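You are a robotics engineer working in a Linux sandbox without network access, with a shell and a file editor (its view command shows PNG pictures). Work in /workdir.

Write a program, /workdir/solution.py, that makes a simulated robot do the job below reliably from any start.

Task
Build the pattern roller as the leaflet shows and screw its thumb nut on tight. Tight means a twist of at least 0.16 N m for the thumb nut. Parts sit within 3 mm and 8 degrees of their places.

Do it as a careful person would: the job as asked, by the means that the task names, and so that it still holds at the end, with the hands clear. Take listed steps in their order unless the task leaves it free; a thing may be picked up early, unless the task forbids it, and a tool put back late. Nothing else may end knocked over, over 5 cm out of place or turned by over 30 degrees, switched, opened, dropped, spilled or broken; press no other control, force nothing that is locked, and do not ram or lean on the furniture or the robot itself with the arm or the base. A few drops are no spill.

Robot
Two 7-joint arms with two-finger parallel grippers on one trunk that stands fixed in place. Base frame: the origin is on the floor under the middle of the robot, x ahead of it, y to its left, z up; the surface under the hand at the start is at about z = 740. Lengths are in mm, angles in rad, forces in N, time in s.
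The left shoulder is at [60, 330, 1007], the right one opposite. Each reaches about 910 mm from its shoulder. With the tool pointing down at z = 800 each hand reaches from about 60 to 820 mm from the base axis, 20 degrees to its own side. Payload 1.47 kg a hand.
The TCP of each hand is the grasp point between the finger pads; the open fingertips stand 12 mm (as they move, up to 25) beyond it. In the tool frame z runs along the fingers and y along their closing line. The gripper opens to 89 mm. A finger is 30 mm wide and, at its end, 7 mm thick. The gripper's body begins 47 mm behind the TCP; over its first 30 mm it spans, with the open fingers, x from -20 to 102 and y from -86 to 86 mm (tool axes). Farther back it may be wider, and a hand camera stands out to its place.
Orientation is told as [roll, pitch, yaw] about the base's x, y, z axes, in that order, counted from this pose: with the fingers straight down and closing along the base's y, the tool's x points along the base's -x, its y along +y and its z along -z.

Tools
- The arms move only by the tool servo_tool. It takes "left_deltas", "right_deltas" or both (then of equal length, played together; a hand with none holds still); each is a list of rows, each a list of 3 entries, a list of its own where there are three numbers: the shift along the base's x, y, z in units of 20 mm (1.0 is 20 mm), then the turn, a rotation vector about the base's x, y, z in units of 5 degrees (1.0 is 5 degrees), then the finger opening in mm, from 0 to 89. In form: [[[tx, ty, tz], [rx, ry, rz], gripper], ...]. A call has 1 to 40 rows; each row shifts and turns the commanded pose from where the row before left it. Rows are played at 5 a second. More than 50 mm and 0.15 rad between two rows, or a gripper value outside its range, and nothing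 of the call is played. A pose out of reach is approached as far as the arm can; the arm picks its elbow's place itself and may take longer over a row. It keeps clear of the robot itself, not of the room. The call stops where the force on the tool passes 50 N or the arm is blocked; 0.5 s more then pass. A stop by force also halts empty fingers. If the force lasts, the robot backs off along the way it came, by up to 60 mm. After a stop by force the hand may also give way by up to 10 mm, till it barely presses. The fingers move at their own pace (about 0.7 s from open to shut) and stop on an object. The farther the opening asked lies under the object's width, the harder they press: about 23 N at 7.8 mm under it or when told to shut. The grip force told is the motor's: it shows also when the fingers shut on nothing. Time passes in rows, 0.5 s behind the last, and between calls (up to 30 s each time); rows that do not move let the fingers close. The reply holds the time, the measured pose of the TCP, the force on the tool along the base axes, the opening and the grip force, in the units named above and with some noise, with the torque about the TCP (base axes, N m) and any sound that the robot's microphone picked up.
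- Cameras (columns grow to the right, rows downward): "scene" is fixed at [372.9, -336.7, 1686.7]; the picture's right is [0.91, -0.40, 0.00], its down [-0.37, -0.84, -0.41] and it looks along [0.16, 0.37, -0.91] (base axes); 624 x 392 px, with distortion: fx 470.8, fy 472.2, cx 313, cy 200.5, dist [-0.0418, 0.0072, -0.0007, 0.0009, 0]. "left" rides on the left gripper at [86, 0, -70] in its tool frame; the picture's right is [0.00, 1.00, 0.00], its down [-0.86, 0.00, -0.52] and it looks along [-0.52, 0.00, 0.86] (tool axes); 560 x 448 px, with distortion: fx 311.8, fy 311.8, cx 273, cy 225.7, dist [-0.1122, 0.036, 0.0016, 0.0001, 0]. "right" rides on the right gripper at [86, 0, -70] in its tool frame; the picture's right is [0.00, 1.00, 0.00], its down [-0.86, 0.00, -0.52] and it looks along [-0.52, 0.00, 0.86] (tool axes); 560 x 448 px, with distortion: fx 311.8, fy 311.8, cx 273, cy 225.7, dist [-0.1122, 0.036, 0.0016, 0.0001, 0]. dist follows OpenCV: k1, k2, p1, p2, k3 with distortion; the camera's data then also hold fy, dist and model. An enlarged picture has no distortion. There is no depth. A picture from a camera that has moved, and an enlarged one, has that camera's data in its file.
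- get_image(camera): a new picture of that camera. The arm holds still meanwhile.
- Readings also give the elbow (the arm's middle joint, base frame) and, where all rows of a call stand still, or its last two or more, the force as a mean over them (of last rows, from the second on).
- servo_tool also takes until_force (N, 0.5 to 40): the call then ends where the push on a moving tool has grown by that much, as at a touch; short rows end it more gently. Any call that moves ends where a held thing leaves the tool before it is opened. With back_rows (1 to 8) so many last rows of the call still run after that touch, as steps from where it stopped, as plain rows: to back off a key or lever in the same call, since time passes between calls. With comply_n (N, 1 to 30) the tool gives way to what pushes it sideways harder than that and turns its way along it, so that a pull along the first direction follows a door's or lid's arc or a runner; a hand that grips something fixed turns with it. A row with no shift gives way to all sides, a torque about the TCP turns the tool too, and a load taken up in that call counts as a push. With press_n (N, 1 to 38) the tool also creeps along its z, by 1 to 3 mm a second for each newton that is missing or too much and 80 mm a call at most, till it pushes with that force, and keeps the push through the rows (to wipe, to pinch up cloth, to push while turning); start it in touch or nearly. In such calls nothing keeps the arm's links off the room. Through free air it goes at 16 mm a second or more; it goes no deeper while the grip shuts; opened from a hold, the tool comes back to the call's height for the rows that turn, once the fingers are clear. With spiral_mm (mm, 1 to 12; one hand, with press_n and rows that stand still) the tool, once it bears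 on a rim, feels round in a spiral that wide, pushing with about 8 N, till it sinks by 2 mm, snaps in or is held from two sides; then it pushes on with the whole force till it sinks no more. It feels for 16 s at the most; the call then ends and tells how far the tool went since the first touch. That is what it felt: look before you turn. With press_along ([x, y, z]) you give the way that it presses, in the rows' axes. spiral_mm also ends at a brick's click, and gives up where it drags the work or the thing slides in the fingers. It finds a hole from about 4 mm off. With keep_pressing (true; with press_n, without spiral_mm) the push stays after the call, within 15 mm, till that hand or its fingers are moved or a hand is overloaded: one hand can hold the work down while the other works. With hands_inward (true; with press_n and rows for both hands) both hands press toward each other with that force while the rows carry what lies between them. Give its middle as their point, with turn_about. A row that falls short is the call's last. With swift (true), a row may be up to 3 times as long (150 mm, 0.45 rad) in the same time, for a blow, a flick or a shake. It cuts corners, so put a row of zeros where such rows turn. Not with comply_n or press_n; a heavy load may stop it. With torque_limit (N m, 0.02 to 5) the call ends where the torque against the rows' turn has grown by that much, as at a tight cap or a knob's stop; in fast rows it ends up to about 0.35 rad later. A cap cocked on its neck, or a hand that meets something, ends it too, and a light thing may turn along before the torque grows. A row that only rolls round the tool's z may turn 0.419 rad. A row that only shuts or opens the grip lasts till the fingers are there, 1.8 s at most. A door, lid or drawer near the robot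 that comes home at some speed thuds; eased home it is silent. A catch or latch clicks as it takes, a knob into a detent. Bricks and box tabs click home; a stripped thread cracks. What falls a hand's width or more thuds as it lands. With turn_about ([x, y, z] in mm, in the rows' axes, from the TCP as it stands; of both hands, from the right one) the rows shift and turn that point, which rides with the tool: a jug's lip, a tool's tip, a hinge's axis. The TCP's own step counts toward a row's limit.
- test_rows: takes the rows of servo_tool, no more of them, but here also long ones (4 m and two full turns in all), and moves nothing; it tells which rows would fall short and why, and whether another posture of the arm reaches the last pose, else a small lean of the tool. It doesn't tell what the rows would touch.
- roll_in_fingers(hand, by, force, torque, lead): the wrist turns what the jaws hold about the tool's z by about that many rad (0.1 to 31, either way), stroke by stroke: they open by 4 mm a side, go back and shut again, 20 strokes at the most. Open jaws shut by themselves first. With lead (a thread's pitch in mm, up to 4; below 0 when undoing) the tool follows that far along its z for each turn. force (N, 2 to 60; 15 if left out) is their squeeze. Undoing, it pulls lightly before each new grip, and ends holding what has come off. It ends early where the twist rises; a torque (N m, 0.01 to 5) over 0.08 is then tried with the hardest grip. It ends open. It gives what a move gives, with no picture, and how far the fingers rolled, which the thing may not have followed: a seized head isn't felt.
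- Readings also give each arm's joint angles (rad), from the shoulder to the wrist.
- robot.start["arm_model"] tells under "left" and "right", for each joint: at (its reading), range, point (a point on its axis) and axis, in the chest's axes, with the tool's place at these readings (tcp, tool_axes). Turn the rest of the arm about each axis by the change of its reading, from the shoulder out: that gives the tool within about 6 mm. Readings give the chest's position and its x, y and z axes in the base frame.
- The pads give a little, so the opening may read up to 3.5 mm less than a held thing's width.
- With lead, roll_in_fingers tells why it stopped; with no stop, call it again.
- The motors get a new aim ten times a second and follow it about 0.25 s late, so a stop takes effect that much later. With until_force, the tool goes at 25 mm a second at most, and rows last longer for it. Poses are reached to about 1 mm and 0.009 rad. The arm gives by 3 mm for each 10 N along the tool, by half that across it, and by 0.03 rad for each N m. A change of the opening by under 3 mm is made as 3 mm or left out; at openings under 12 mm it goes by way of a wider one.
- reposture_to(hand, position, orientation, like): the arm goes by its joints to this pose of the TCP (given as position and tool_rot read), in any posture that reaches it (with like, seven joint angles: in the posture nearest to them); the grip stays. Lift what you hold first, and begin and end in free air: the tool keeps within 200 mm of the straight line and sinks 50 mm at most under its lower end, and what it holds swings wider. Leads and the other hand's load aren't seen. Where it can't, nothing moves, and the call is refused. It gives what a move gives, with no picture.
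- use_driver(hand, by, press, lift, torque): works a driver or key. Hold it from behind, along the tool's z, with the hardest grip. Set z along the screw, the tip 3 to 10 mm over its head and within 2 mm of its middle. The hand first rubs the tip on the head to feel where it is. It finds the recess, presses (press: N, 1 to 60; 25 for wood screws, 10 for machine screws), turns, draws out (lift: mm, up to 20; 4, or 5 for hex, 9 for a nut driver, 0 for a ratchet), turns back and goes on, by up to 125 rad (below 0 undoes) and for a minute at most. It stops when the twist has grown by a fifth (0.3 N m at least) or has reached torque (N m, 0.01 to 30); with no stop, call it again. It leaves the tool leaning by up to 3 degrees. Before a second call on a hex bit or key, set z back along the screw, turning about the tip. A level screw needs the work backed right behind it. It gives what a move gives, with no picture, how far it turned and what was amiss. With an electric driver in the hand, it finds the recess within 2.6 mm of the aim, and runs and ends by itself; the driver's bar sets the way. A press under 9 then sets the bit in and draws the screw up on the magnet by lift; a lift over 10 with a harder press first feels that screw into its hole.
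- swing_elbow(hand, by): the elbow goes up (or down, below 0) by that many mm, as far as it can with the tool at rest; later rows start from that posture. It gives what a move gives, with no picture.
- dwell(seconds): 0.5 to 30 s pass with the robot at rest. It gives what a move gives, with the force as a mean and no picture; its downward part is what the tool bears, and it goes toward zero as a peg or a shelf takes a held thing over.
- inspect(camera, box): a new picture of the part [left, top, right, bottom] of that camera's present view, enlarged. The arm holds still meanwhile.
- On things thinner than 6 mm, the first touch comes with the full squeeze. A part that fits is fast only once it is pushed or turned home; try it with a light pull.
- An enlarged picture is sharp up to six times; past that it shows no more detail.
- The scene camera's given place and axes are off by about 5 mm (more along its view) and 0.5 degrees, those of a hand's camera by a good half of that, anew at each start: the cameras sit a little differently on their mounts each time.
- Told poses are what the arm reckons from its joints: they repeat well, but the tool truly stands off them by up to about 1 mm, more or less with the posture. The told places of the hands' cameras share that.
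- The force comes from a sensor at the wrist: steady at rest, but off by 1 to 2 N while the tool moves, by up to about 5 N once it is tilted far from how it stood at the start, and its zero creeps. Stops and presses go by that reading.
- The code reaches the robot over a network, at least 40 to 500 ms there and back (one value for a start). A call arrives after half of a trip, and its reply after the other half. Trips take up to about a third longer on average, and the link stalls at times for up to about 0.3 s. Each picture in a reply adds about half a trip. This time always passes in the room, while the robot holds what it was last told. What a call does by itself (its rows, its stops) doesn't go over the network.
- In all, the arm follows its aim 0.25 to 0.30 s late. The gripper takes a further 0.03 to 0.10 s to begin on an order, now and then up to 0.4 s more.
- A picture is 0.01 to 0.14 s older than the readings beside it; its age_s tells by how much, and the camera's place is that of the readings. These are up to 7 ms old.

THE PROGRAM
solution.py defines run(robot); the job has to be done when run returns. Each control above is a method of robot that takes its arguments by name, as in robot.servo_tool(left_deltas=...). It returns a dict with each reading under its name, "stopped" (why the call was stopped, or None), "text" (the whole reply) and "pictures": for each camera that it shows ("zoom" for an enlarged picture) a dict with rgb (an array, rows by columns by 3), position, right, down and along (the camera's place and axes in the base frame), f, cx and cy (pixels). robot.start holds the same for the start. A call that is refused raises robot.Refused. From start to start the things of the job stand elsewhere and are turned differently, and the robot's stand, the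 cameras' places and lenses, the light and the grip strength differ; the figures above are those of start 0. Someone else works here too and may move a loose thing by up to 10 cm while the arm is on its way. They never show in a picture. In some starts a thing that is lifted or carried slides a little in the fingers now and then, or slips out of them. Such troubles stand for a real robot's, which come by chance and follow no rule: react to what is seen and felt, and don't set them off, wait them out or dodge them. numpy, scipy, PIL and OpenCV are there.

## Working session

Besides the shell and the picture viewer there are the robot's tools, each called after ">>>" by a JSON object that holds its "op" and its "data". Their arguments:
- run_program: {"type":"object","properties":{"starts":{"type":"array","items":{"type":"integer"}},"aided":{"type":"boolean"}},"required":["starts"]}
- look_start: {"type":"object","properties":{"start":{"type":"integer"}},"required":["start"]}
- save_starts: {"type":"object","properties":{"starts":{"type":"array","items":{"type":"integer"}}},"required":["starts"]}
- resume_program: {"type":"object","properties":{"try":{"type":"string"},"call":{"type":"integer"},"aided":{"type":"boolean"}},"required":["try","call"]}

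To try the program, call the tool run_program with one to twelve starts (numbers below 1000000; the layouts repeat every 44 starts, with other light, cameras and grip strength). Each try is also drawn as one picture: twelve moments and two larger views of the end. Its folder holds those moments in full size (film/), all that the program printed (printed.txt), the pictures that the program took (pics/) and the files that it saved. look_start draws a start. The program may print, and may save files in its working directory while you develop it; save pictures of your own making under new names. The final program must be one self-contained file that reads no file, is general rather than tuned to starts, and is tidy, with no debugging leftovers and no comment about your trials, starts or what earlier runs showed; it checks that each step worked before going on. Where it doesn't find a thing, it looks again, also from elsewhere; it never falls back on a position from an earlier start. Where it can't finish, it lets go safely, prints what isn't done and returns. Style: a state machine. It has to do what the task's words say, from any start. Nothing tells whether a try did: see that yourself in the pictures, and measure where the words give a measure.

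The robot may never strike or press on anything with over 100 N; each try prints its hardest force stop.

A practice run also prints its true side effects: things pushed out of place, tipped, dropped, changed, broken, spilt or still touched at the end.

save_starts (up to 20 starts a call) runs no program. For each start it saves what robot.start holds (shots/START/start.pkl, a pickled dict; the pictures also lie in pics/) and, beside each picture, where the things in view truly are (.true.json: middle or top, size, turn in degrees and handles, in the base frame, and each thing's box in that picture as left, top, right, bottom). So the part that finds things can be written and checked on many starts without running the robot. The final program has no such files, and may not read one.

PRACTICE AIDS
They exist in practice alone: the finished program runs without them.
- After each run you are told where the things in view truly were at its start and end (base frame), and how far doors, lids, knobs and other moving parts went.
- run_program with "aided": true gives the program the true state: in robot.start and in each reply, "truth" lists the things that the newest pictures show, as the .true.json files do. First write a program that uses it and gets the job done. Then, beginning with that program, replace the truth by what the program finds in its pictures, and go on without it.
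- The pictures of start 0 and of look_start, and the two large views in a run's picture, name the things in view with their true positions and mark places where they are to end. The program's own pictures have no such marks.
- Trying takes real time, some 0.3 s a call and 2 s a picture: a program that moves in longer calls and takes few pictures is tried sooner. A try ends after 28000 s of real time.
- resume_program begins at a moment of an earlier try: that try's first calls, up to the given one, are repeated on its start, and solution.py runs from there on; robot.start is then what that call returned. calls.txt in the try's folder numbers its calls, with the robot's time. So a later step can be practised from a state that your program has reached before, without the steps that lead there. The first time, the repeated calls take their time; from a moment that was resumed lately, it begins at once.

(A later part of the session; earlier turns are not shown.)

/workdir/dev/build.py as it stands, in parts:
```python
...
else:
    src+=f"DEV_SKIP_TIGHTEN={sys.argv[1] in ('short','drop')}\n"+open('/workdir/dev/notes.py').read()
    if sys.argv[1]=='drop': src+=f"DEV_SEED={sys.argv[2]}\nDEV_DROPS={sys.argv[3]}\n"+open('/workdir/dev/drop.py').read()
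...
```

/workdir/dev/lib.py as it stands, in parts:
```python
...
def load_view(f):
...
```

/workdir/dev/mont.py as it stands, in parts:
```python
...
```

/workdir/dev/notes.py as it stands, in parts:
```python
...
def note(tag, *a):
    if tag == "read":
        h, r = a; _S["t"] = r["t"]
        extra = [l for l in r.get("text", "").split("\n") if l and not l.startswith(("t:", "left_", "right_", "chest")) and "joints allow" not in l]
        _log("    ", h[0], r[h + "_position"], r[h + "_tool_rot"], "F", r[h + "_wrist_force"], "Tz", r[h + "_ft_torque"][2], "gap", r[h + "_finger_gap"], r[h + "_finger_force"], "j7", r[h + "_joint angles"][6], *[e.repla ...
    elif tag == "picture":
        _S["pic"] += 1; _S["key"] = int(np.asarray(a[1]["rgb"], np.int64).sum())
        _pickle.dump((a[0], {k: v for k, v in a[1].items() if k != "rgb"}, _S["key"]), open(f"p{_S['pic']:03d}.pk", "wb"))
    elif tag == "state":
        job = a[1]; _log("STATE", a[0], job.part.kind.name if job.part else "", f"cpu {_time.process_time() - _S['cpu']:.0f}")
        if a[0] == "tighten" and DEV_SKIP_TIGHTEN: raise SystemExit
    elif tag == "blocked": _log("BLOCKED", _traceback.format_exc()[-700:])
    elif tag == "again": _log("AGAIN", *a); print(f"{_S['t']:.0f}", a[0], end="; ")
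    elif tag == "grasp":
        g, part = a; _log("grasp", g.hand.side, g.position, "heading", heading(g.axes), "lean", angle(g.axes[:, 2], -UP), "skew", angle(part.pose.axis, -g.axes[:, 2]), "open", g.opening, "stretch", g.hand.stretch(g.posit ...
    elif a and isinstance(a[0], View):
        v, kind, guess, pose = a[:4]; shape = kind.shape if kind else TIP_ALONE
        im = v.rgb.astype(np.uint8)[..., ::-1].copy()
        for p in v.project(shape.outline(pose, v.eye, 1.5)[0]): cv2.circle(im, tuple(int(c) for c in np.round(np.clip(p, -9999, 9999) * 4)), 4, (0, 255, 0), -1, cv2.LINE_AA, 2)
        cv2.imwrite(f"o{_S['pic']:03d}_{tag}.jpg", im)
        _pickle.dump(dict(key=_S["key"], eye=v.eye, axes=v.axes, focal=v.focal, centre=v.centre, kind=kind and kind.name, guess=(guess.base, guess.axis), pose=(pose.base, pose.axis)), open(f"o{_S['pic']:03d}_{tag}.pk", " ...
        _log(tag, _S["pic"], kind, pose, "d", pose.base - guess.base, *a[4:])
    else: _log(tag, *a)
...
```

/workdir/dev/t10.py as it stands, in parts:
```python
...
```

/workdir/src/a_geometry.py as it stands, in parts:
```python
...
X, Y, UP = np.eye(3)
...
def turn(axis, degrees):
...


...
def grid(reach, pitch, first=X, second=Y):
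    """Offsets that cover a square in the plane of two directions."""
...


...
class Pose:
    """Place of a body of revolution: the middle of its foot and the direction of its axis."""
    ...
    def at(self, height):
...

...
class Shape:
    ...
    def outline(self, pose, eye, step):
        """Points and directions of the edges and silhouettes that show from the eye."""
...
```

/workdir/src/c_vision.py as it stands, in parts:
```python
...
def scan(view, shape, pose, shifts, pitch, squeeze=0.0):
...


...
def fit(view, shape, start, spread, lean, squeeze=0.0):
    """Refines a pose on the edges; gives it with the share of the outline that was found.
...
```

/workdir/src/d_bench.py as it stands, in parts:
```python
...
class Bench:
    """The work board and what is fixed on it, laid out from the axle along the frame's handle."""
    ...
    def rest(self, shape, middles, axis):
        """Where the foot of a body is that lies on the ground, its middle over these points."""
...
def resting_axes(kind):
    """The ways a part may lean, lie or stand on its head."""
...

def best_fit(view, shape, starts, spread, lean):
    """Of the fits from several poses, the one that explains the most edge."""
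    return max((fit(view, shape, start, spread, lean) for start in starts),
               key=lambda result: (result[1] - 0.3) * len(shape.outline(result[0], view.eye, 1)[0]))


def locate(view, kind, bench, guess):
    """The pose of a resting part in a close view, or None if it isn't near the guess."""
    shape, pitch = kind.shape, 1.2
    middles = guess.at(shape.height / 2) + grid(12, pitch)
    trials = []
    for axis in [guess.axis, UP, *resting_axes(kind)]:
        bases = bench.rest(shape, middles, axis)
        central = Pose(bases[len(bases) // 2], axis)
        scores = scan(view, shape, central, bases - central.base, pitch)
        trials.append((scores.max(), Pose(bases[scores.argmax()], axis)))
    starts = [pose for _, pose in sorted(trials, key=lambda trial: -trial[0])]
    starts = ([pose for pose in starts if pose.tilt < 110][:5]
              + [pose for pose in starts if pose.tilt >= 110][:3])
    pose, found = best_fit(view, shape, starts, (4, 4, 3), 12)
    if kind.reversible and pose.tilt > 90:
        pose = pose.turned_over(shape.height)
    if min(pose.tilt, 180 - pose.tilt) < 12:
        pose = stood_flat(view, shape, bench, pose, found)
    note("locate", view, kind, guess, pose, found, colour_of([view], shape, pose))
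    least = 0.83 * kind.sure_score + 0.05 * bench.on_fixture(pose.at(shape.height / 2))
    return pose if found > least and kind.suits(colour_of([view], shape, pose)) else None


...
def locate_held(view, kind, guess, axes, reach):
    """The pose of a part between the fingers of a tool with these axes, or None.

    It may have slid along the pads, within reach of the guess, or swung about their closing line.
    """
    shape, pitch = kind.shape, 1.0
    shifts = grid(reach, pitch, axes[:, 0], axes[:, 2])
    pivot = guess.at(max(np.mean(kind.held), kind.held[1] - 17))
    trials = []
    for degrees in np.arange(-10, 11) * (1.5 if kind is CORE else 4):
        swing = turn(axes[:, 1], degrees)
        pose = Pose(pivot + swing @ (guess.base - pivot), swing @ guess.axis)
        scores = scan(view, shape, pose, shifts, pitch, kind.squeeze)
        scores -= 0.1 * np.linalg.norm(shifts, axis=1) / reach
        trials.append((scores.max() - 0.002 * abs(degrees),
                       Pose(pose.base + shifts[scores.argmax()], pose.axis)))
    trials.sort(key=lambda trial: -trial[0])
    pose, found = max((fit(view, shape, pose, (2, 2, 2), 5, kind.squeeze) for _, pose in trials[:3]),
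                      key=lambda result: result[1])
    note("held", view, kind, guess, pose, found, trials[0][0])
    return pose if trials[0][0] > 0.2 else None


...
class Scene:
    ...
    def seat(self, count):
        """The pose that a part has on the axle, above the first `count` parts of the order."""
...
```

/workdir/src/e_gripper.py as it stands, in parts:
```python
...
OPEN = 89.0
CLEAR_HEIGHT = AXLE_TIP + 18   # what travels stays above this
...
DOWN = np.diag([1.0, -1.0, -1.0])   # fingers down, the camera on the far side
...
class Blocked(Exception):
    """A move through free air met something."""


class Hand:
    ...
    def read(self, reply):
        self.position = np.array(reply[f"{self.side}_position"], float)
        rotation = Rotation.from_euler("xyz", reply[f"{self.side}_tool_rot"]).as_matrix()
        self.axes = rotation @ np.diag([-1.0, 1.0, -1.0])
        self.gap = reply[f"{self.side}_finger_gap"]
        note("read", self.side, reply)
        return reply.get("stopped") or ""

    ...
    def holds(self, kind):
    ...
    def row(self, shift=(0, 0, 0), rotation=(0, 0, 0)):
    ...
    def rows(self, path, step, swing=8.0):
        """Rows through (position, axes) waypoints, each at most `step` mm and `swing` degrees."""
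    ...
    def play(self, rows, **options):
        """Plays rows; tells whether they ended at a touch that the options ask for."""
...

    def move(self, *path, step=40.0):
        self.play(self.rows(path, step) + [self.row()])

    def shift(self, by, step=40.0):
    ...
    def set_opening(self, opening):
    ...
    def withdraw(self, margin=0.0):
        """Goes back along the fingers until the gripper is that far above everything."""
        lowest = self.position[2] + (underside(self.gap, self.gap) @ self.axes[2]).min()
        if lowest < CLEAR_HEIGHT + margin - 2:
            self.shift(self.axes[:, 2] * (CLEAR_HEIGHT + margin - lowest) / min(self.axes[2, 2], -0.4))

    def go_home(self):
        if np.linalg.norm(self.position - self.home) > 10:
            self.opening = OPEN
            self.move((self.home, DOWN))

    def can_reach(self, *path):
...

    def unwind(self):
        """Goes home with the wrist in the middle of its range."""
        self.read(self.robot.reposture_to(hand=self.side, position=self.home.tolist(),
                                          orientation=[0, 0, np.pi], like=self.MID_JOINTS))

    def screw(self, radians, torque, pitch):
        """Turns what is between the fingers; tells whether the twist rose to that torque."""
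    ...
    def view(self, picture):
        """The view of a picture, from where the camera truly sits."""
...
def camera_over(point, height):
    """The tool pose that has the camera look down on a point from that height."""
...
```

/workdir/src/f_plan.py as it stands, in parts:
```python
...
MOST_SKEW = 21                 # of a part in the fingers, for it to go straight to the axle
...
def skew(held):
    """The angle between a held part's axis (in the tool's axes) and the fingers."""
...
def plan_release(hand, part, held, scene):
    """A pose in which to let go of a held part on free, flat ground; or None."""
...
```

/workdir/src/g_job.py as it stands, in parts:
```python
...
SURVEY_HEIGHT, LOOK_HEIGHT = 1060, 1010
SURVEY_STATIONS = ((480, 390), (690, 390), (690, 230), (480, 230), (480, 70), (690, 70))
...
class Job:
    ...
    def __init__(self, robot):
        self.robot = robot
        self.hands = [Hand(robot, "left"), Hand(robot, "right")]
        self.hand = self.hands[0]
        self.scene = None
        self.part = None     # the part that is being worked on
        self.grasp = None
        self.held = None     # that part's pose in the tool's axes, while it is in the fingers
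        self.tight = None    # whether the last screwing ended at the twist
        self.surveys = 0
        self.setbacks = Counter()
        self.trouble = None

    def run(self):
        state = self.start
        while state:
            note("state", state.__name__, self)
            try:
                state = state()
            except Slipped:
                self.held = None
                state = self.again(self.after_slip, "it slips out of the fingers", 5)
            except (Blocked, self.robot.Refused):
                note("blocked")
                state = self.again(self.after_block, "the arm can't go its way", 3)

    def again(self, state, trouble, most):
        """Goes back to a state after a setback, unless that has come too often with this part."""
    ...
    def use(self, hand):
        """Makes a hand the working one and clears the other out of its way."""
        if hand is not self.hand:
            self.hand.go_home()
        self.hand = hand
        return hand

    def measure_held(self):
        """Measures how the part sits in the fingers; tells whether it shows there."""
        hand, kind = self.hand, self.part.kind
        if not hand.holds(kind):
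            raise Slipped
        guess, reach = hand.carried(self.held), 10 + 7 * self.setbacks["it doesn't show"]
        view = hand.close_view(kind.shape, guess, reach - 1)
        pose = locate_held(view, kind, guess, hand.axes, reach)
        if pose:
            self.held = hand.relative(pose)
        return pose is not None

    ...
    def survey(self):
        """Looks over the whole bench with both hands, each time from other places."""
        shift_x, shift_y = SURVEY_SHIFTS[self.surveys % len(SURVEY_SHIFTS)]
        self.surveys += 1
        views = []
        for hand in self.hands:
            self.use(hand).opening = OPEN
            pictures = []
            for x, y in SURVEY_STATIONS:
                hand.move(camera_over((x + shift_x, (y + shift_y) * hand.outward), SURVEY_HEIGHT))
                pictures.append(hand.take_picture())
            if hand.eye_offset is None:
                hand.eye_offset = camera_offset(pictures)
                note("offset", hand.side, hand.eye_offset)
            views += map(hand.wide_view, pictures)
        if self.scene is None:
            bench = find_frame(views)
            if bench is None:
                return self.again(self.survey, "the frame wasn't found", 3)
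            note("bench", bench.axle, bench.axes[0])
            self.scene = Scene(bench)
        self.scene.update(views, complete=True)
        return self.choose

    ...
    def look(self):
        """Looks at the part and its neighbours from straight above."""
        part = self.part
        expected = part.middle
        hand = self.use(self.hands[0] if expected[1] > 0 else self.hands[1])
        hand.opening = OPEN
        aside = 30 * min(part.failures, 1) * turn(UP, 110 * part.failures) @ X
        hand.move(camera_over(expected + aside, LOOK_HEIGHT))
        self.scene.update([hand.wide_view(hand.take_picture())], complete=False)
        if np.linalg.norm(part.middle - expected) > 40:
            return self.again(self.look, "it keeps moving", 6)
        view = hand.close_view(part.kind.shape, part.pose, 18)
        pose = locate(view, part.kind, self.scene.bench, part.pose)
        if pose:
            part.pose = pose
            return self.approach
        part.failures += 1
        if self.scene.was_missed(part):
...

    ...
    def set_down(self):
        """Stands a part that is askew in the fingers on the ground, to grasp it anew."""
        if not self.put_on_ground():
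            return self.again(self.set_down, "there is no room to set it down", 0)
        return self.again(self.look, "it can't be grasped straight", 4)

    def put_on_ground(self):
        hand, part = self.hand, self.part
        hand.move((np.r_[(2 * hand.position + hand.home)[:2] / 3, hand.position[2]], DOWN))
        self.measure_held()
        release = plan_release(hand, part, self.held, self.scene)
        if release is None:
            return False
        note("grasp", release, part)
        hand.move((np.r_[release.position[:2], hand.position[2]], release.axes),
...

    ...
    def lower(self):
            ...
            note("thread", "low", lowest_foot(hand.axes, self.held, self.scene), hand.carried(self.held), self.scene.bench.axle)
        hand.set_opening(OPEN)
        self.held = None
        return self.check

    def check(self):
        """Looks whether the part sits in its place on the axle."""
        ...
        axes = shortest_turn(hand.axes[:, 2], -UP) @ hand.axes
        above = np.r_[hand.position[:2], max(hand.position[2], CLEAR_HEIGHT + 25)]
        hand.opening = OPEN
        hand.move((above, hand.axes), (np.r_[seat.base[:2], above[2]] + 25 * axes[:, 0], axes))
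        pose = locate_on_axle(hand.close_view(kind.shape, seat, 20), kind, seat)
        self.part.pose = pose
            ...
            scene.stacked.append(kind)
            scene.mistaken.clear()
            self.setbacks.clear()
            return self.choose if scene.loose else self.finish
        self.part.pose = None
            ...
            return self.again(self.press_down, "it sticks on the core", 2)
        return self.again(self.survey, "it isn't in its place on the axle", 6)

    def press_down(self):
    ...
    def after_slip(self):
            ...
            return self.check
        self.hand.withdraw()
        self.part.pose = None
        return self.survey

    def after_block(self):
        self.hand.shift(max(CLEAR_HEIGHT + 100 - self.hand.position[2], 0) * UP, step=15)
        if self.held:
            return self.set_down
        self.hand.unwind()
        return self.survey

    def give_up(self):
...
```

View /workdir/view/m1.png

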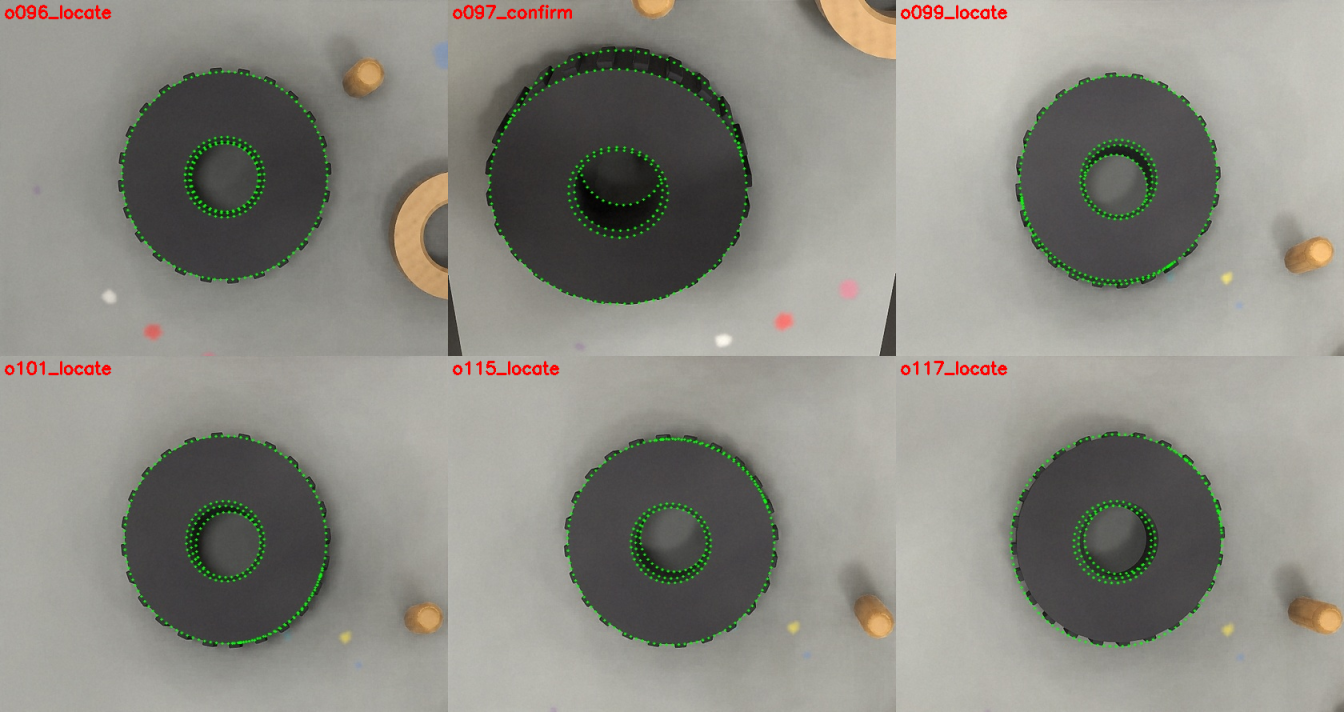

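```bash
cd /workdir && grep -c "out of reach" runs/01[2-6]*/log.txt | grep -v ":0"; grep -h "out of reach" runs/01[2-6]*/log.txt | sed -E 's/F \[.*j7/j7/; s/hand out of reach, approached as far as the arm can//' | cut -c1-200 | head -40; head -c 1200 runs/016_start22/calls.txt; grep -h -oE "^ *[0-9.]+ +[lr] \[3(79|80|81)\.[0-9], -?3(59|60|61).*j7 [-0-9.]+" runs/01[2-6]*/log.txt | awk '{printf "%s%.1f\n",$2,$NF}' | sort | uniq -c | tr '\n' ' '
```

```text
runs/015_start43/log.txt:11
runs/016_start22/log.txt:11
runs/016_start27/log.txt:2
1265.4      l [519.5, 94.3, 909.1] [-0.003, 0.0, 3.138] j7 -2.02 left : row 5 (row 5: joint 1, 6 at its end (1 is at the shoulder); short by 19.0 mm and 0.0 rad)
1273.0      l [675.2, 196.6, 962.7] [0.005, 0.387, -3.14] j7 -2.47 left : row 4 (row 4: joint 1 at its end (1 is at the shoulder); short by 27.0 mm and 0.0 rad)
1278.2      l [466.7, 28.6, 962.9] [0.0, 0.382, 3.142] j7 -1.54 left : row 5 (row 5: joint 1 at its end (1 is at the shoulder); short by 20.0 mm and 0.0 rad)
1279.8      l [472.9, 30.1, 963.7] [0.009, 0.379, -3.129] j7 -1.55 left : row 1 (row 1: joint 1 at its end (1 is at the shoulder); short by 30.0 mm and 0.0 rad)
1335.9      l [517.8, 70.6, 913.8] [-0.003, 0.128, 3.137] j7 -1.88 left : row 4 (row 4: joint 1, 6 at its end (1 is at the shoulder); short by 22.0 mm and 0.105 rad)
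1337.8      l [519.0, 70.9, 914.5] [0.007, 0.126, 3.138] j7 -1.88 left : row 1 (row 1: joint 1, 6 at its end (1 is at the shoulder); short by 25.0 mm and 0.122 rad)
1339.5      l [519.0, 70.8, 914.4] [0.007, 0.126, 3.138] j7 -1.88 left : row 1 (row 1: joint 1, 6 at its end (1 is at the shoulder); short by 25.0 mm and 0.122 rad)
1341.3      l [519.6, 71.6, 914.4] [0.012, 0.113, 3.138] j7 -1.89 left : row 1 (row 1: joint 1, 6 at its end (1 is at the shoulder); short by 25.0 mm and 0.122 rad)
1343.1      l [520.1, 71.4, 913.9] [0.012, 0.115, 3.138] j7 -1.90 left : row 1 (row 1: joint 1, 6 at its end (1 is at the shoulder); short by 25.0 mm and 0.105 rad)
1344.8      l [520.8, 72.5, 914.0] [0.012, 0.115, 3.14] j7 -1.90 left : row 1 (row 1: joint 1, 6 at its end (1 is at the shoulder); short by 25.0 mm and 0.105 rad)
1346.7      l [519.9, 74.6, 933.8] [0.019, 0.112, 3.14] j7 -1.93 left : row 2 (row 2: joint 1, 6 at its end (1 is at the shoulder); short by 8.0 mm and 0.0 rad)
 228.5      l [493.0, 79.3, 966.9] [-0.002, 0.003, 3.138] j7 3.06 left : row 5 (row 5: joint 6, 7 at its end (1 is at the shoulder); short by 37.0 mm and 0.0 rad)
 478.9      l [599.2, 107.7, 919.9] [0.005, 0.18, 3.138] j7 3.05 left : row 2 (row 2: joint 6, 7 at its end (1 is at the shoulder); short by 11.0 mm and 0.0 rad)
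 480.3      l [597.4, 101.5, 918.4] [0.005, 0.18, 3.136] j7 3.07 left : row 1 (row 1: joint 6, 7 at its end (1 is at the shoulder); short by 8.0 mm and 0.0 rad)
 481.2      l [596.4, 97.2, 918.4] [0.005, 0.18, 3.136] j7 3.08 left : row 1 (row 1: joint 6, 7 at its end (1 is at the shoulder); short by 34.0 mm and 0.0 rad)
 482.0      l [594.2, 93.4, 918.4] [0.005, 0.188, 3.13] j7 3.06 left : row 1 (row 1: joint 6, 7 at its end (1 is at the shoulder); short by 33.0 mm and 0.0 rad)
 495.3      l [594.4, 90.1, 907.6] [0.012, 0.185, 3.129] j7 3.05 left : row 4 (row 4: joint 6, 7 at its end (1 is at the shoulder); short by 32.0 mm and 0.035 rad)
 560.0      l [675.8, 178.7, 962.1] [-0.005, 0.387, 3.138] j7 3.07 left : row 4 (row 4: joint 7 at its end (1 is at the shoulder); short by 8.0 mm and 0.0 rad)
 566.0      l [524.5, 10.9, 962.3] [0.0, 0.384, 3.133] j7 3.06 left : row 2 (row 2: joint 6, 7 at its end (1 is at the shoulder); short by 13.0 mm and 0.0 rad)
 609.8      l [603.8, 69.8, 962.6] [-0.002, 0.387, -3.136] j7 3.06 left : row 6 (row 6: joint 7 at its end (1 is at the shoulder); short by 32.0 mm and 0.0 rad)
 801.0      l [675.3, 177.9, 962.0] [-0.002, 0.386, -3.139] j7 3.07 left : row 4 (row 4: joint 7 at its end (1 is at the shoulder); short by 8.0 mm and 0.0 rad)
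 806.5      l [524.1, 11.4, 963.6] [0.0, 0.384, 3.141] j7 3.07 left : row 2 (row 2: joint 6, 7 at its end (1 is at the shoulder); short by 13.0 mm and 0.0 rad)
 312.8      l [259.5, 198.9, 930.6] [-0.156, 0.661, 2.737] j7 1.36 left : row 3 (row 3: joint 2, 4 at its end (1 is at the shoulder); short by 31.0 mm and 0.035 rad) heard: thud
 313.9      l [272.5, 213.7, 933.8] [-0.152, 0.646, 2.761] j7 1.23 left : row 1 (row 1: joint 2, 4 at its end (1 is at the shoulder); short by 21.0 mm and 0.017 rad)
1 4.0 s reposture_to
2 7.8 s reposture_to
3 9.2 s servo_tool
4 9.3 s get_image
5 11.4 s servo_tool
6 11.5 s get_image
7 13.3 s servo_tool
8 13.4 s get_image
9 15.5 s servo_tool
10 15.6 s get_image
11 17.6 s servo_tool
12 17.8 s get_image
13 19.8 s servo_tool
14 19.9 s get_image
15 23.0 s servo_tool
16 24.5 s servo_tool
17 24.6 s get_image
18 27.4 s servo_tool
19 27.5 s get_image
20 30.0 s servo_tool
21 30.1 s get_image
22 32.2 s servo_tool
23 32.3 s get_image
24 34.3 s servo_tool
25 34.4 s get_image
26 36.5 s servo_tool
27 36.6 s get_image
28 68.9 s servo_tool
29 69.0 s get_image
30 69.2 s inspect
31 70.6 s test_rows
32 70.7 s test_rows
33 72.9 s servo_tool
34 73.0 s inspect
35 74.5 s servo_tool
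36 77.0 s servo_tool
37 78.4 s servo_tool
38 79.9 s servo_tool
39 82.0 s servo_tool
40 84.0 s servo_tool
41 84.1 s inspect
42 84.5 s test_rows
43 88.2 s servo_tool
44 91.0 s servo_tool
45 92.4 s servo_tool
46 94.7 s servo_tool
47 97.9 s servo_tool
48 98.0 s get_image
49 98.2 s inspect
50 102.4 s test_rows
51 104.0 s servo_tool
52 104.1 s inspect
53 105.7 s servo_tool
54 108.1 s servo_tool
55 109.7 s servo_tool
56 111.2 s servo_tool
57 112.6 s servo_tool
58 115.2 s servo_tool
59 118.1 s serv      4 l-0.0       1 l-0.1       1 l-0.4      12 l-0.5       6 l-0.6      14 l-0.7       4 l-0.8       1 l-2.4       3 l0.0       3 l0.1      37 l0.2      39 l0.3      29 l0.4       1 l0.5       2 l0.6       3 l0.7       2 l0.8       1 l2.2       6 l2.3       1 l2.4       1 l2.5       5 r-0.4       5 r-0.5      16 r-0.6      15 r-0.7       1 r-0.9      36 r0.2      29 r0.3      18 r0.4      17 r0.5       7 r0.6       6 r0.7       8 r0.8       3 r0.9 
```

```bash
cd /workdir && cat > dev/t15.py <<'E'
import sys; sys.path.insert(0,'dev')
from lib import *
b=Bench(np.array([585.5,-49.5,749]),np.array([715,-49.5,749]))
for n in (99,101,115,117):
    v,k,guess,pose=load_view(f'runs/016_start22/o{n:03d}_locate.pk')
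    shape,pitch=k.shape,1.2; middles=guess.at(7)+grid(12,pitch); trials=[]
    for axis in [guess.axis,UP,*resting_axes(k)]:
        bases=b.rest(shape,middles,axis); c=Pose(bases[len(bases)//2],axis); s=scan(v,shape,c,bases-c.base,pitch); trials.append((s.max(),Pose(bases[s.argmax()],axis)))
    print(n,'UP',trials[1][0])
    for s,p in sorted(trials,key=lambda t:-t[0])[:6]+[trials[1]]:
        q,f=fit(v,shape,p,(4,4,3),12); print(f'   {s:.2f} t{p.tilt:.0f} -> t{q.tilt:.0f} z{q.at(7)[2]:.1f} {f:.2f} n{len(shape.outline(q,v.eye,1)[0])}')
E
python dev/t15.py
```

```text
99 UP 0.6207839
   0.68 t20 -> t16 z763.6 0.41 n366
   0.67 t20 -> t14 z765.0 0.45 n309
   0.66 t20 -> t13 z765.7 0.41 n346
   0.65 t20 -> t15 z765.1 0.36 n372
   0.62 t0 -> t0 z755.5 0.85 n370
   0.62 t0 -> t0 z755.5 0.85 n370
   0.62 t0 -> t0 z755.5 0.85 n370
101 UP 0.55708474
   0.62 t20 -> t15 z763.9 0.39 n378
   0.61 t20 -> t11 z761.9 0.43 n368
   0.61 t20 -> t13 z763.4 0.40 n364
   0.59 t20 -> t13 z763.9 0.38 n378
   0.59 t20 -> t12 z762.8 0.40 n344
   0.58 t20 -> t16 z763.6 0.37 n366
   0.56 t0 -> t1 z755.3 0.82 n356
115 UP 0.6118257
   0.61 t0 -> t0 z755.3 0.83 n358
   0.61 t0 -> t0 z755.3 0.83 n358
   0.60 t20 -> t14 z764.4 0.40 n376
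   0.59 t20 -> t11 z762.5 0.43 n342
   0.58 t20 -> t13 z764.0 0.41 n368
   0.57 t20 -> t10 z764.0 0.42 n360
   0.61 t0 -> t0 z755.3 0.83 n358
117 UP 0.5570384
   0.62 t20 -> t12 z762.6 0.44 n344
   0.60 t20 -> t11 z761.0 0.41 n364
   0.59 t20 -> t17 z763.9 0.38 n366
   0.56 t0 -> t3 z759.7 0.46 n305
   0.56 t0 -> t3 z759.6 0.46 n305
   0.56 t20 -> t20 z764.1 0.33 n382
   0.56 t0 -> t3 z759.6 0.46 n305
```

```bash
cd /workdir && R=runs/016_start22; python dev/mont.py view/m1.png 3 0.8 $R/o034_confirm.jpg $R/o035_held.jpg $R/o054_held.jpg runs/016_start38/o029_locate.jpg runs/016_start27/o067_locate.jpg runs/016_start27/o081_locate.jpg; awk '$1>180 && $1<212' $R/log.txt | cut -c1-200; cat dev/t12.py
```

```text
 180.6      l [494.5, 25.4, 912.8] [0.003, 0.383, -3.14] F [0.1, 0.2, -0.1] Tz -0.02 gap 88.80 0.10 j7 0.96
 180.6 locate 33 core P[558.64 -22.99 766.43]^[-10.62  56.  ]t96 d [-1.36 -0.53 -0.03] 0.93 [40.96  0.09  0.93]
 180.6 STATE approach core cpu 192
 180.6 test every row is in reach
 180.6 grasp left [552.82   7.7  783.3 ] heading 100.74 lean 41.84 skew 54.00 open 30 stretch 0.65
 188.0      l [546.9, 38.1, 816.5] [-0.002, -0.728, -1.382] F [0.6, 0.1, -0.5] Tz -0.07 gap 29.60 0.00 j7 1.02
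 188.0 confirm 34 core P[559.49 -21.94 767.05]^[-10.8   55.99]t96 d [0.85 1.04 0.63] 0.87 0.83 1.00
 188.0 STATE grip core cpu 194
 189.7      l [550.8, 21.7, 799.6] [-0.002, -0.728, -1.382] F [0.3, 0.2, -0.3] Tz -0.04 gap 29.60 0.10 j7 1.00
 192.1      l [554.4, 8.0, 784.7] [-0.002, -0.728, -1.382] F [0.4, 0.2, -0.4] Tz -0.05 gap 29.60 0.10 j7 0.99
 193.8      l [554.8, 7.6, 787.2] [0.005, -0.736, -1.387] F [0.2, 0.9, 3.6] Tz -0.05 gap 15.60 19.20 j7 0.98
 193.8 STATE lift core cpu 194
 195.2      l [553.6, 8.5, 809.3] [0.002, -0.731, -1.384] F [0.6, 0.2, -0.9] Tz -0.07 gap 15.60 19.50 j7 1.04
 197.2      l [525.9, 148.8, 969.0] [0.002, -0.731, -1.384] F [0.3, -0.1, -0.8] Tz -0.05 gap 15.60 19.60 j7 1.32
 197.2 STATE set_down core cpu 194
 200.8      l [478.0, 218.3, 969.1] [0.001, 0.002, 3.138] F [0.1, 0.4, -0.6] Tz -0.01 gap 15.60 19.20 j7 0.32
 200.8 held 35 core P[472.   218.48 922.19]^[36.44  0.54]t39 d [  2.56  -0.78 -11.89] 0.26 0.33
 200.8 test every row is in reach
 200.8 grasp left [419.3  207.84 780.21] heading 0.00 lean 39.61 skew 87.41 open 30 stretch 0.29
 204.5      l [419.3, 207.4, 799.5] [0.0, 0.686, -3.138] F [0.3, -0.6, -0.4] Tz 0.04 gap 15.60 19.20 j7 2.60
 207.3      l [419.7, 207.6, 779.4] [0.0, 0.687, -3.138] F [0.3, -0.4, -0.4] Tz 0.01 gap 15.60 19.70 j7 2.70
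 208.8      l [419.6, 207.7, 779.4] [0.0, 0.686, -3.138] F [0.3, -0.5, 0.0] Tz 0.02 gap 30.00 0.00 j7 2.70
 210.9      l [310.9, 207.2, 911.5] [0.002, 0.693, 3.142] F [0.8, -0.4, -0.5] Tz 0.01 gap 30.00 0.00 j7 2.57
 210.9 AGAIN it can't be grasped straight 1
 210.9 STATE look core cpu 194
exec(open('/workdir/dev/t10.py').read().split("if __name__")[0])
for run in sorted(sum((glob.glob(g) for g in sys.argv[1:]),[])):
    b=bench_of(run); o=[]
    for f in sorted(glob.glob(run+'/o*locate.pk')):
        v,k,g,p=load_view(f); NOTES.clear(); r=locate(v,k,b,g); n=NOTES[-1]; fl=[x for x in NOTES if x[0]=='flat']
        q=n[4]; d=q.at(k.shape.height/2)-p.at(k.shape.height/2)
        odd=r is None or np.linalg.norm(d)>.7 or angle(q.axis,p.axis)>2 or (fl and fl[0][2]-max(x[3] for x in fl)>0.012)
        if odd: print(f[5:-10],k.name,'NONE' if r is None else '',f'f{n[5]:.2f} t{q.tilt:.0f} (old {p.tilt:.0f}) d',d,*[f'free t{x[1].tilt:.1f} z{x[1].base[2]:.1f} {x[2]:.2f} flat {x[3]:.2f}' for x in fl],flush=True)
        else: o.append(1)
    print(run,len(o),'unchanged',flush=True)
```

View /workdir/view/m1.png

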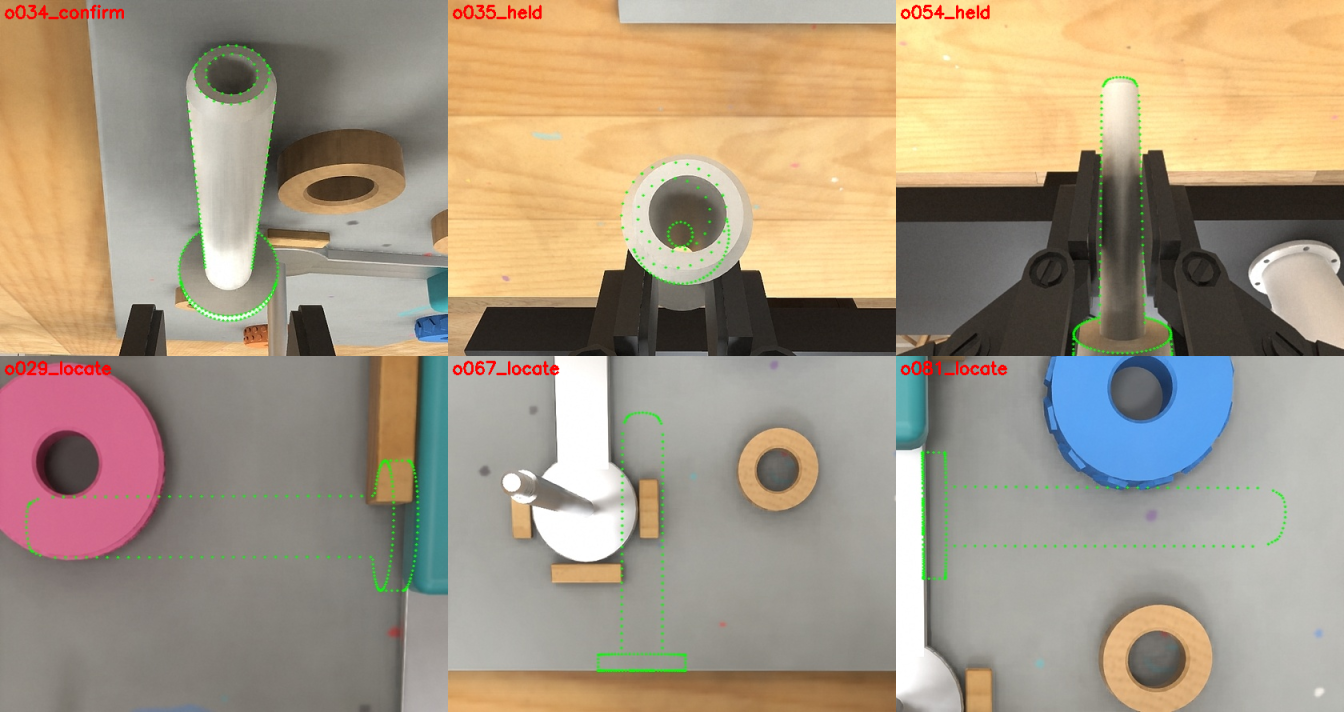

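```bash
cd /workdir && grep -h " held [0-9]" runs/01[2-6]*/log.txt | awk '{print $(NF-1)+$NF, $(NF-1), $NF, $4}' | sort -n | head -12; python - <<'E'
def sub(f,a,b):
    s=open(f).read(); assert s.count(a)==1,(f,a,s.count(a)); open(f,'w').write(s.replace(a,b))
D='src/d_bench.py'; G='src/g_job.py'; H='src/e_gripper.py'
sub(H,'''    """A move through free air met something."""''','''    """A move through free air met something or fell short."""''')
sub(H,'''        self.gap = reply[f"{self.side}_finger_gap"]
''','''        self.gap = reply[f"{self.side}_finger_gap"]
        self.joints = np.array(reply[f"{self.side}_joint angles"])
''')
sub(H,'''    def move(self, *path, step=40.0):
        self.play(self.rows(path, step) + [self.row()])
''','''    def go_toward(self, *path, step=40.0):
        """Follows (position, axes) waypoints as far as the arm can."""
        self.play(self.rows(path, step) + [self.row()])

    def move(self, *path, step=40.0):
        """Follows waypoints and makes sure that it arrives."""
        self.go_toward(*path, step=step)
        position, axes = path[-1]
        if np.linalg.norm(position - self.position) > 6 or np.abs(axes - self.axes).max() > 0.06:
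            raise Blocked
''')
sub(H,'''            self.shift(self.axes[:, 2] * (CLEAR_HEIGHT + margin - lowest) / min(self.axes[2, 2], -0.4))

    def go_home(self):
        if np.linalg.norm(self.position - self.home) > 10:
            self.opening = OPEN
            self.move((self.home, DOWN))
''','''            way = (CLEAR_HEIGHT + margin - lowest) / max(-self.axes[2, 2], 0.4)
            self.shift(-way * self.axes[:, 2])

    def unwind(self):
        """Rises and goes home with the joints near the middle of their ranges."""
        if self.position[2] < self.home[2] - 30:
            self.go_toward((np.r_[self.position[:2], self.home[2]], self.axes), step=20)
        self.read(self.robot.reposture_to(hand=self.side, position=self.home.tolist(),
                                          orientation=[0, 0, np.pi], like=self.MID_JOINTS))

    def get_ready(self):
        """Opens the fingers for the next move and undoes a posture that would hamper it."""
        self.opening = OPEN
        if np.abs(self.joints - self.MID_JOINTS).max() > 1.6:
            self.unwind()

    def go_home(self):
        self.get_ready()
        if np.linalg.norm(self.position - self.home) > 10:
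            self.move((self.home, DOWN))
''')
sub(H,'''    def unwind(self):
        """Goes home with the wrist in the middle of its range."""
        self.read(self.robot.reposture_to(hand=self.side, position=self.home.tolist(),
                                          orientation=[0, 0, np.pi], like=self.MID_JOINTS))

''','')
sub(G,'''        """Makes a hand the working one and clears the other out of its way."""
        if hand is not self.hand:
            self.hand.go_home()
        self.hand = hand
        return hand
''','''        """Makes a hand the working one and clears the other out of its way."""
        if hand is not self.hand:
            self.hand.go_home()
        self.hand = hand
        return hand
''')
sub(G,'''            self.use(hand).opening = OPEN
            pictures = []
            for x, y in SURVEY_STATIONS:
                hand.move(camera_over((x + shift_x, (y + shift_y) * hand.outward), SURVEY_HEIGHT))
''','''            self.use(hand).get_ready()
            pictures = []
            for x, y in SURVEY_STATIONS:
                station = x + shift_x, (y + shift_y) * hand.outward
                hand.go_toward(camera_over(station, SURVEY_HEIGHT))
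''')
sub(G,'''        hand.opening = OPEN
        aside = 30 * min(part.failures, 1) * turn(UP, 110 * part.failures) @ X
        hand.move(camera_over(expected + aside, LOOK_HEIGHT))
''','''        hand.get_ready()
        aside = 30 * min(part.failures, 1) * turn(UP, 110 * part.failures) @ X
        hand.go_toward(camera_over(expected + aside, LOOK_HEIGHT))
''')
sub(G,'''        if not hand.holds(kind):
            raise Slipped
        return self.set_down if skew(self.held) > MOST_SKEW else self.align
''','''        return self.carry

    def carry(self):
        """Makes sure that the part is still in the fingers and decides where it goes."""
        if not self.hand.holds(self.part.kind):
            raise Slipped
        return self.set_down if skew(self.held) > MOST_SKEW else self.align
''')
sub(G,'''        self.hand.shift(max(CLEAR_HEIGHT + 100 - self.hand.position[2], 0) * UP, step=15)
        if self.held:
            return self.set_down
        self.hand.unwind()
        return self.survey
''','''        self.hand.unwind()
        return self.carry if self.held else self.check if self.placed else self.survey
''')
sub(G,'''            self.hand.shift(max(CLEAR_HEIGHT + 100 - self.hand.position[2], 0) * UP, step=15)
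            self.put_on_ground()
''','''            self.hand.unwind()
            self.put_on_ground()
''')
sub(G,'''        self.hand.withdraw()
        self.hand.unwind()
        return self.report
''','''        self.hand.unwind()
        return self.report
''')
sub(G,'''        self.tight = None ''','''        self.placed = False  # whether that part was last let go over the axle
        self.tight = None ''')
sub(G,'''        hand.set_opening(OPEN)
        self.held = None
        return self.check

    def check''','''        hand.set_opening(OPEN)
        self.held, self.placed = None, True
        return self.check

    def check''')
sub(G,'''        above = np.r_[hand.position[:2], max(hand.position[2], CLEAR_HEIGHT + 25)]
        hand.opening = OPEN
        hand.move((above, hand.axes), (np.r_[seat.base[:2], above[2]] + 25 * axes[:, 0], axes))
''','''        station = np.r_[seat.base[:2], CLEAR_HEIGHT + 25] + 25 * axes[:, 0]
        hand.opening = OPEN
        hand.move((np.r_[hand.position[:2], max(hand.position[2], station[2])], hand.axes),
                  (station, axes))
''')
sub(G,'''            scene.mistaken.clear()
''','''            scene.mistaken.clear()
            self.placed = False
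''')
sub(G,'''        return self.again(self.survey, "it isn't in its place on the axle", 6)
''','''        self.placed = False
        return self.again(self.survey, "it isn't in its place on the axle", 6)
''')
sub(G,'''"the arm can't go its way", 3)''','''"the arm can't go its way", 4)''')
sub(D,'''def best_fit(view, shape, starts, spread, lean):
    """Of the fits from several poses, the one that explains the most edge."""
    return max((fit(view, shape, start, spread, lean) for start in starts),
               key=lambda result: (result[1] - 0.3) * len(shape.outline(result[0], view.eye, 1)[0]))


''','')
sub(D,'''    pose, found = best_fit(view, shape, starts, (4, 4, 3), 12)
''','''    level = fit(view, shape, trials[1][1], (4, 4, 0.01), 0.01)
    fits = [level] + [fit(view, shape, start, (4, 4, 3), 12) for start in [level[0], *starts]]
    pose, found = max(fits, key=lambda result: explained_edge(view, shape, *result))
''')
sub(D,'''def locate(view, kind, bench, guess):''','''def explained_edge(view, shape, pose, found):
    """The length of outline that a fit found, beyond what it would find by chance."""
    return (found - 0.3) * len(shape.outline(pose, view.eye, 1)[0])


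def locate(view, kind, bench, guess):''')
sub(D,"    return pose if trials[0][0] > 0.2 else None\n","    return pose if found + trials[0][0] > 0.7 else None\n")
sub('dev/notes.py','''"j7", r[h + "_joint angles"][6]''','''"q", "/".join(f"{q:.1f}" for q in r[h + "_joint angles"][:6]), "j7", r[h + "_joint angles"][6]''')
E
timeout 560 python dev/t12.py 'runs/016_*' 'runs/013_*'
```

```text
0.59 0.26 0.33 core
0.99 0.51 0.48 core
1.04 0.63 0.41 core
1.21 0.74 0.47 thumb
1.23 0.62 0.61 core
1.3 0.64 0.66 core
1.3 0.66 0.64 black
1.31 0.69 0.62 black
1.33 0.70 0.63 core
1.33 0.75 0.58 thumb
1.34 0.70 0.64 black
1.35 0.64 0.71 thumb
runs/013_start26 11 unchanged
013_start3/o014 core  f0.96 t0 (old 0) d [-0.29 -0.15  0.7 ]
runs/013_start3 11 unchanged
runs/013_start30 11 unchanged
runs/013_start48 12 unchanged
runs/016_start20 23 unchanged
016_start22/o052 core  f0.91 t96 (old 96) d [-0.02 -0.   -1.88]
016_start22/o117 black ring  f0.83 t0 (old 12) d [-0.03 -0.49 -6.58]
runs/016_start22 13 unchanged
016_start27/o067 core NONE f0.50 t102 (old 102) d [0. 0. 0.]
016_start27/o081 core NONE f0.46 t92 (old 92) d [0. 0. 0.]
016_start27/o095 core NONE f0.35 t93 (old 93) d [0. 0. 0.]
016_start27/o109 core NONE f0.32 t98 (old 98) d [0. 0. 0.]
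016_start27/o123 core NONE f0.40 t101 (old 101) d [0. 0. 0.]
016_start27/o137 core NONE f0.46 t95 (old 95) d [0. 0. 0.]
runs/016_start27 5 unchanged
016_start38/o029 core NONE f0.15 t91 (old 91) d [0. 0. 0.]
016_start38/o062 core  f0.75 t102 (old 101) d [-0.6   0.59  3.76]
runs/016_start38 21 unchanged
```

```bash
cd /workdir && python - <<'E'
def sub(f,a,b):
    s=open(f).read(); assert s.count(a)==1,(f,a,s.count(a)); open(f,'w').write(s.replace(a,b))
D='src/d_bench.py'; G='src/g_job.py'; H='src/e_gripper.py'; P='src/f_plan.py'
sub(G,'''        if not self.put_on_ground():
            return self.again(self.set_down, "there is no room to set it down", 0)
        return''','''        self.put_on_ground()
        return''')
sub(G,'''    def put_on_ground(self):
        hand, part''','''    def put_on_ground(self):
        """Lets go of the held part on free ground, or else where it was taken."""
        hand, part''')
sub(G,'''        release = plan_release(hand, part, self.held, self.scene)
        if release is None:
            return False
''','''        release = plan_release(hand, part, self.held, self.scene) or self.grasp
''')
sub(G,'''        hand.withdraw()
        return True
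''','''        hand.withdraw()
''')
sub(D,'''    shape, pitch = kind.shape, 1.2
    middles = guess.at(shape.height / 2) + grid(12, pitch)
    trials = []
    for axis in [guess.axis, UP, *resting_axes(kind)]:
        bases = bench.rest(shape, middles, axis)
        central = Pose(bases[len(bases) // 2], axis)
        scores = scan(view, shape, central, bases - central.base, pitch)
        trials.append((scores.max(), Pose(bases[scores.argmax()], axis)))
    starts = [pose for _, pose in sorted(trials, key=lambda trial: -trial[0])]
    starts = ([pose for pose in starts if pose.tilt < 110][:5]
              + [pose for pose in starts if pose.tilt >= 110][:3])
    level = fit(view, shape, trials[1][1], (4, 4, 0.01), 0.01)
    fits = [level] + [fit(view, shape, start, (4, 4, 3), 12) for start in [level[0], *starts]]
    pose, found = max(fits, key=lambda result: explained_edge(view, shape, *result))
''','''    shape, pitch = kind.shape, 1.2
    middles = guess.at(shape.height / 2) + grid(12, pitch)

    def best_place(axis):
        bases = bench.rest(shape, middles, axis)
        central = Pose(bases[len(bases) // 2], axis)
        scores = scan(view, shape, central, bases - central.base, pitch)
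        return scores.max(), Pose(bases[scores.argmax()], axis)

    upright = fit(view, shape, best_place(UP)[1], (4, 4, 0.01), 0.01)
    trials = sorted(map(best_place, [guess.axis, *resting_axes(kind)]), key=lambda trial: -trial[0])
    starts = ([upright[0]] + [pose for _, pose in trials if pose.tilt < 110][:5]
              + [pose for _, pose in trials if pose.tilt >= 110][:3])
    fits = [upright] + [fit(view, shape, start, (4, 4, 3), 12) for start in starts]
    pose, found = max(fits, key=lambda result: explained_edge(view, shape, *result))
''')
E
python dev/build.py final; awk 'length>100{print FILENAME":"FNR": "length": "$0}' solution.py; python - <<'E'
import ast,re,collections
s=open('/workdir/solution.py').read(); t=ast.parse(s)
names=collections.Counter(re.findall(r'[A-Za-z_]\w*',s))
for n in ast.walk(t):
    if isinstance(n,(ast.FunctionDef,ast.ClassDef)) and names[n.name]<2: print('unused def',n.name)
    if isinstance(n,ast.Name) and isinstance(n.ctx,ast.Store) and names[n.id]<2: print('unused name',n.id)
    if isinstance(n,ast.FunctionDef):
        st={x.id for x in ast.walk(n) if isinstance(x,ast.Name) and isinstance(x.ctx,ast.Store)}|{a.arg for a in n.args.args}
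        ld={x.id for x in ast.walk(n) if isinstance(x,ast.Name) and isinstance(x.ctx,ast.Load)}
        if st-ld-{'_','self'}: print('unused local',n.name,st-ld-{'_','self'})
E
```

```text
1600 lines
solution.py:373: 102:         pull = np.r_[start.at(half) - middle, hinges @ np.cross(axis, start.axis), squeeze - share, 0]
solution.py:644: 101:     pose, found = max((fit(view, shape, pose, (2, 2, 2), 5, kind.squeeze) for _, pose in trials[:3]),
solution.py:723: 102:         """Notes that a close look didn't show the part; tells whether one had failed there before."""
solution.py:724: 102:         before = any(miss.kind is part.kind and miss.overlaps(part.middle, 0) for miss in self.misses)
solution.py:803: 101:                      (-18, 18, inner, outer + 28, tip - 38), (-20, 20, inner, outer + 46, tip - 54)])
solution.py:929: 102:             count = int(max(np.linalg.norm(end - start) / step, np.linalg.norm(rotation) / swing)) + 1
solution.py:1045: 104:         return self.view(self.placed(self.robot.inspect(camera=self.side, box=box)["pictures"]["zoom"]))
solution.py:1210: 101:     room = kind.shape.radius + 40 + np.linalg.norm(flat(leaning @ held.axis)) * kind.shape.height / 2
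solution.py:1215: 103:     spots = spots[(np.abs(bench.inside_board(spots)) > room - 10) & (bench.inside_board(spots) > -130)]
solution.py:1249: 101:         options.append((abs(degrees) + 5000 * max(stretch - 0.95, 0), foot - axes @ held.base, axes))
solution.py:1419: 101:         touched = hand.feel(forward, [((grasp.position - hand.position) @ forward - 6, 3), (6, 1.5)])
unused local locate_tip {'found'}
```

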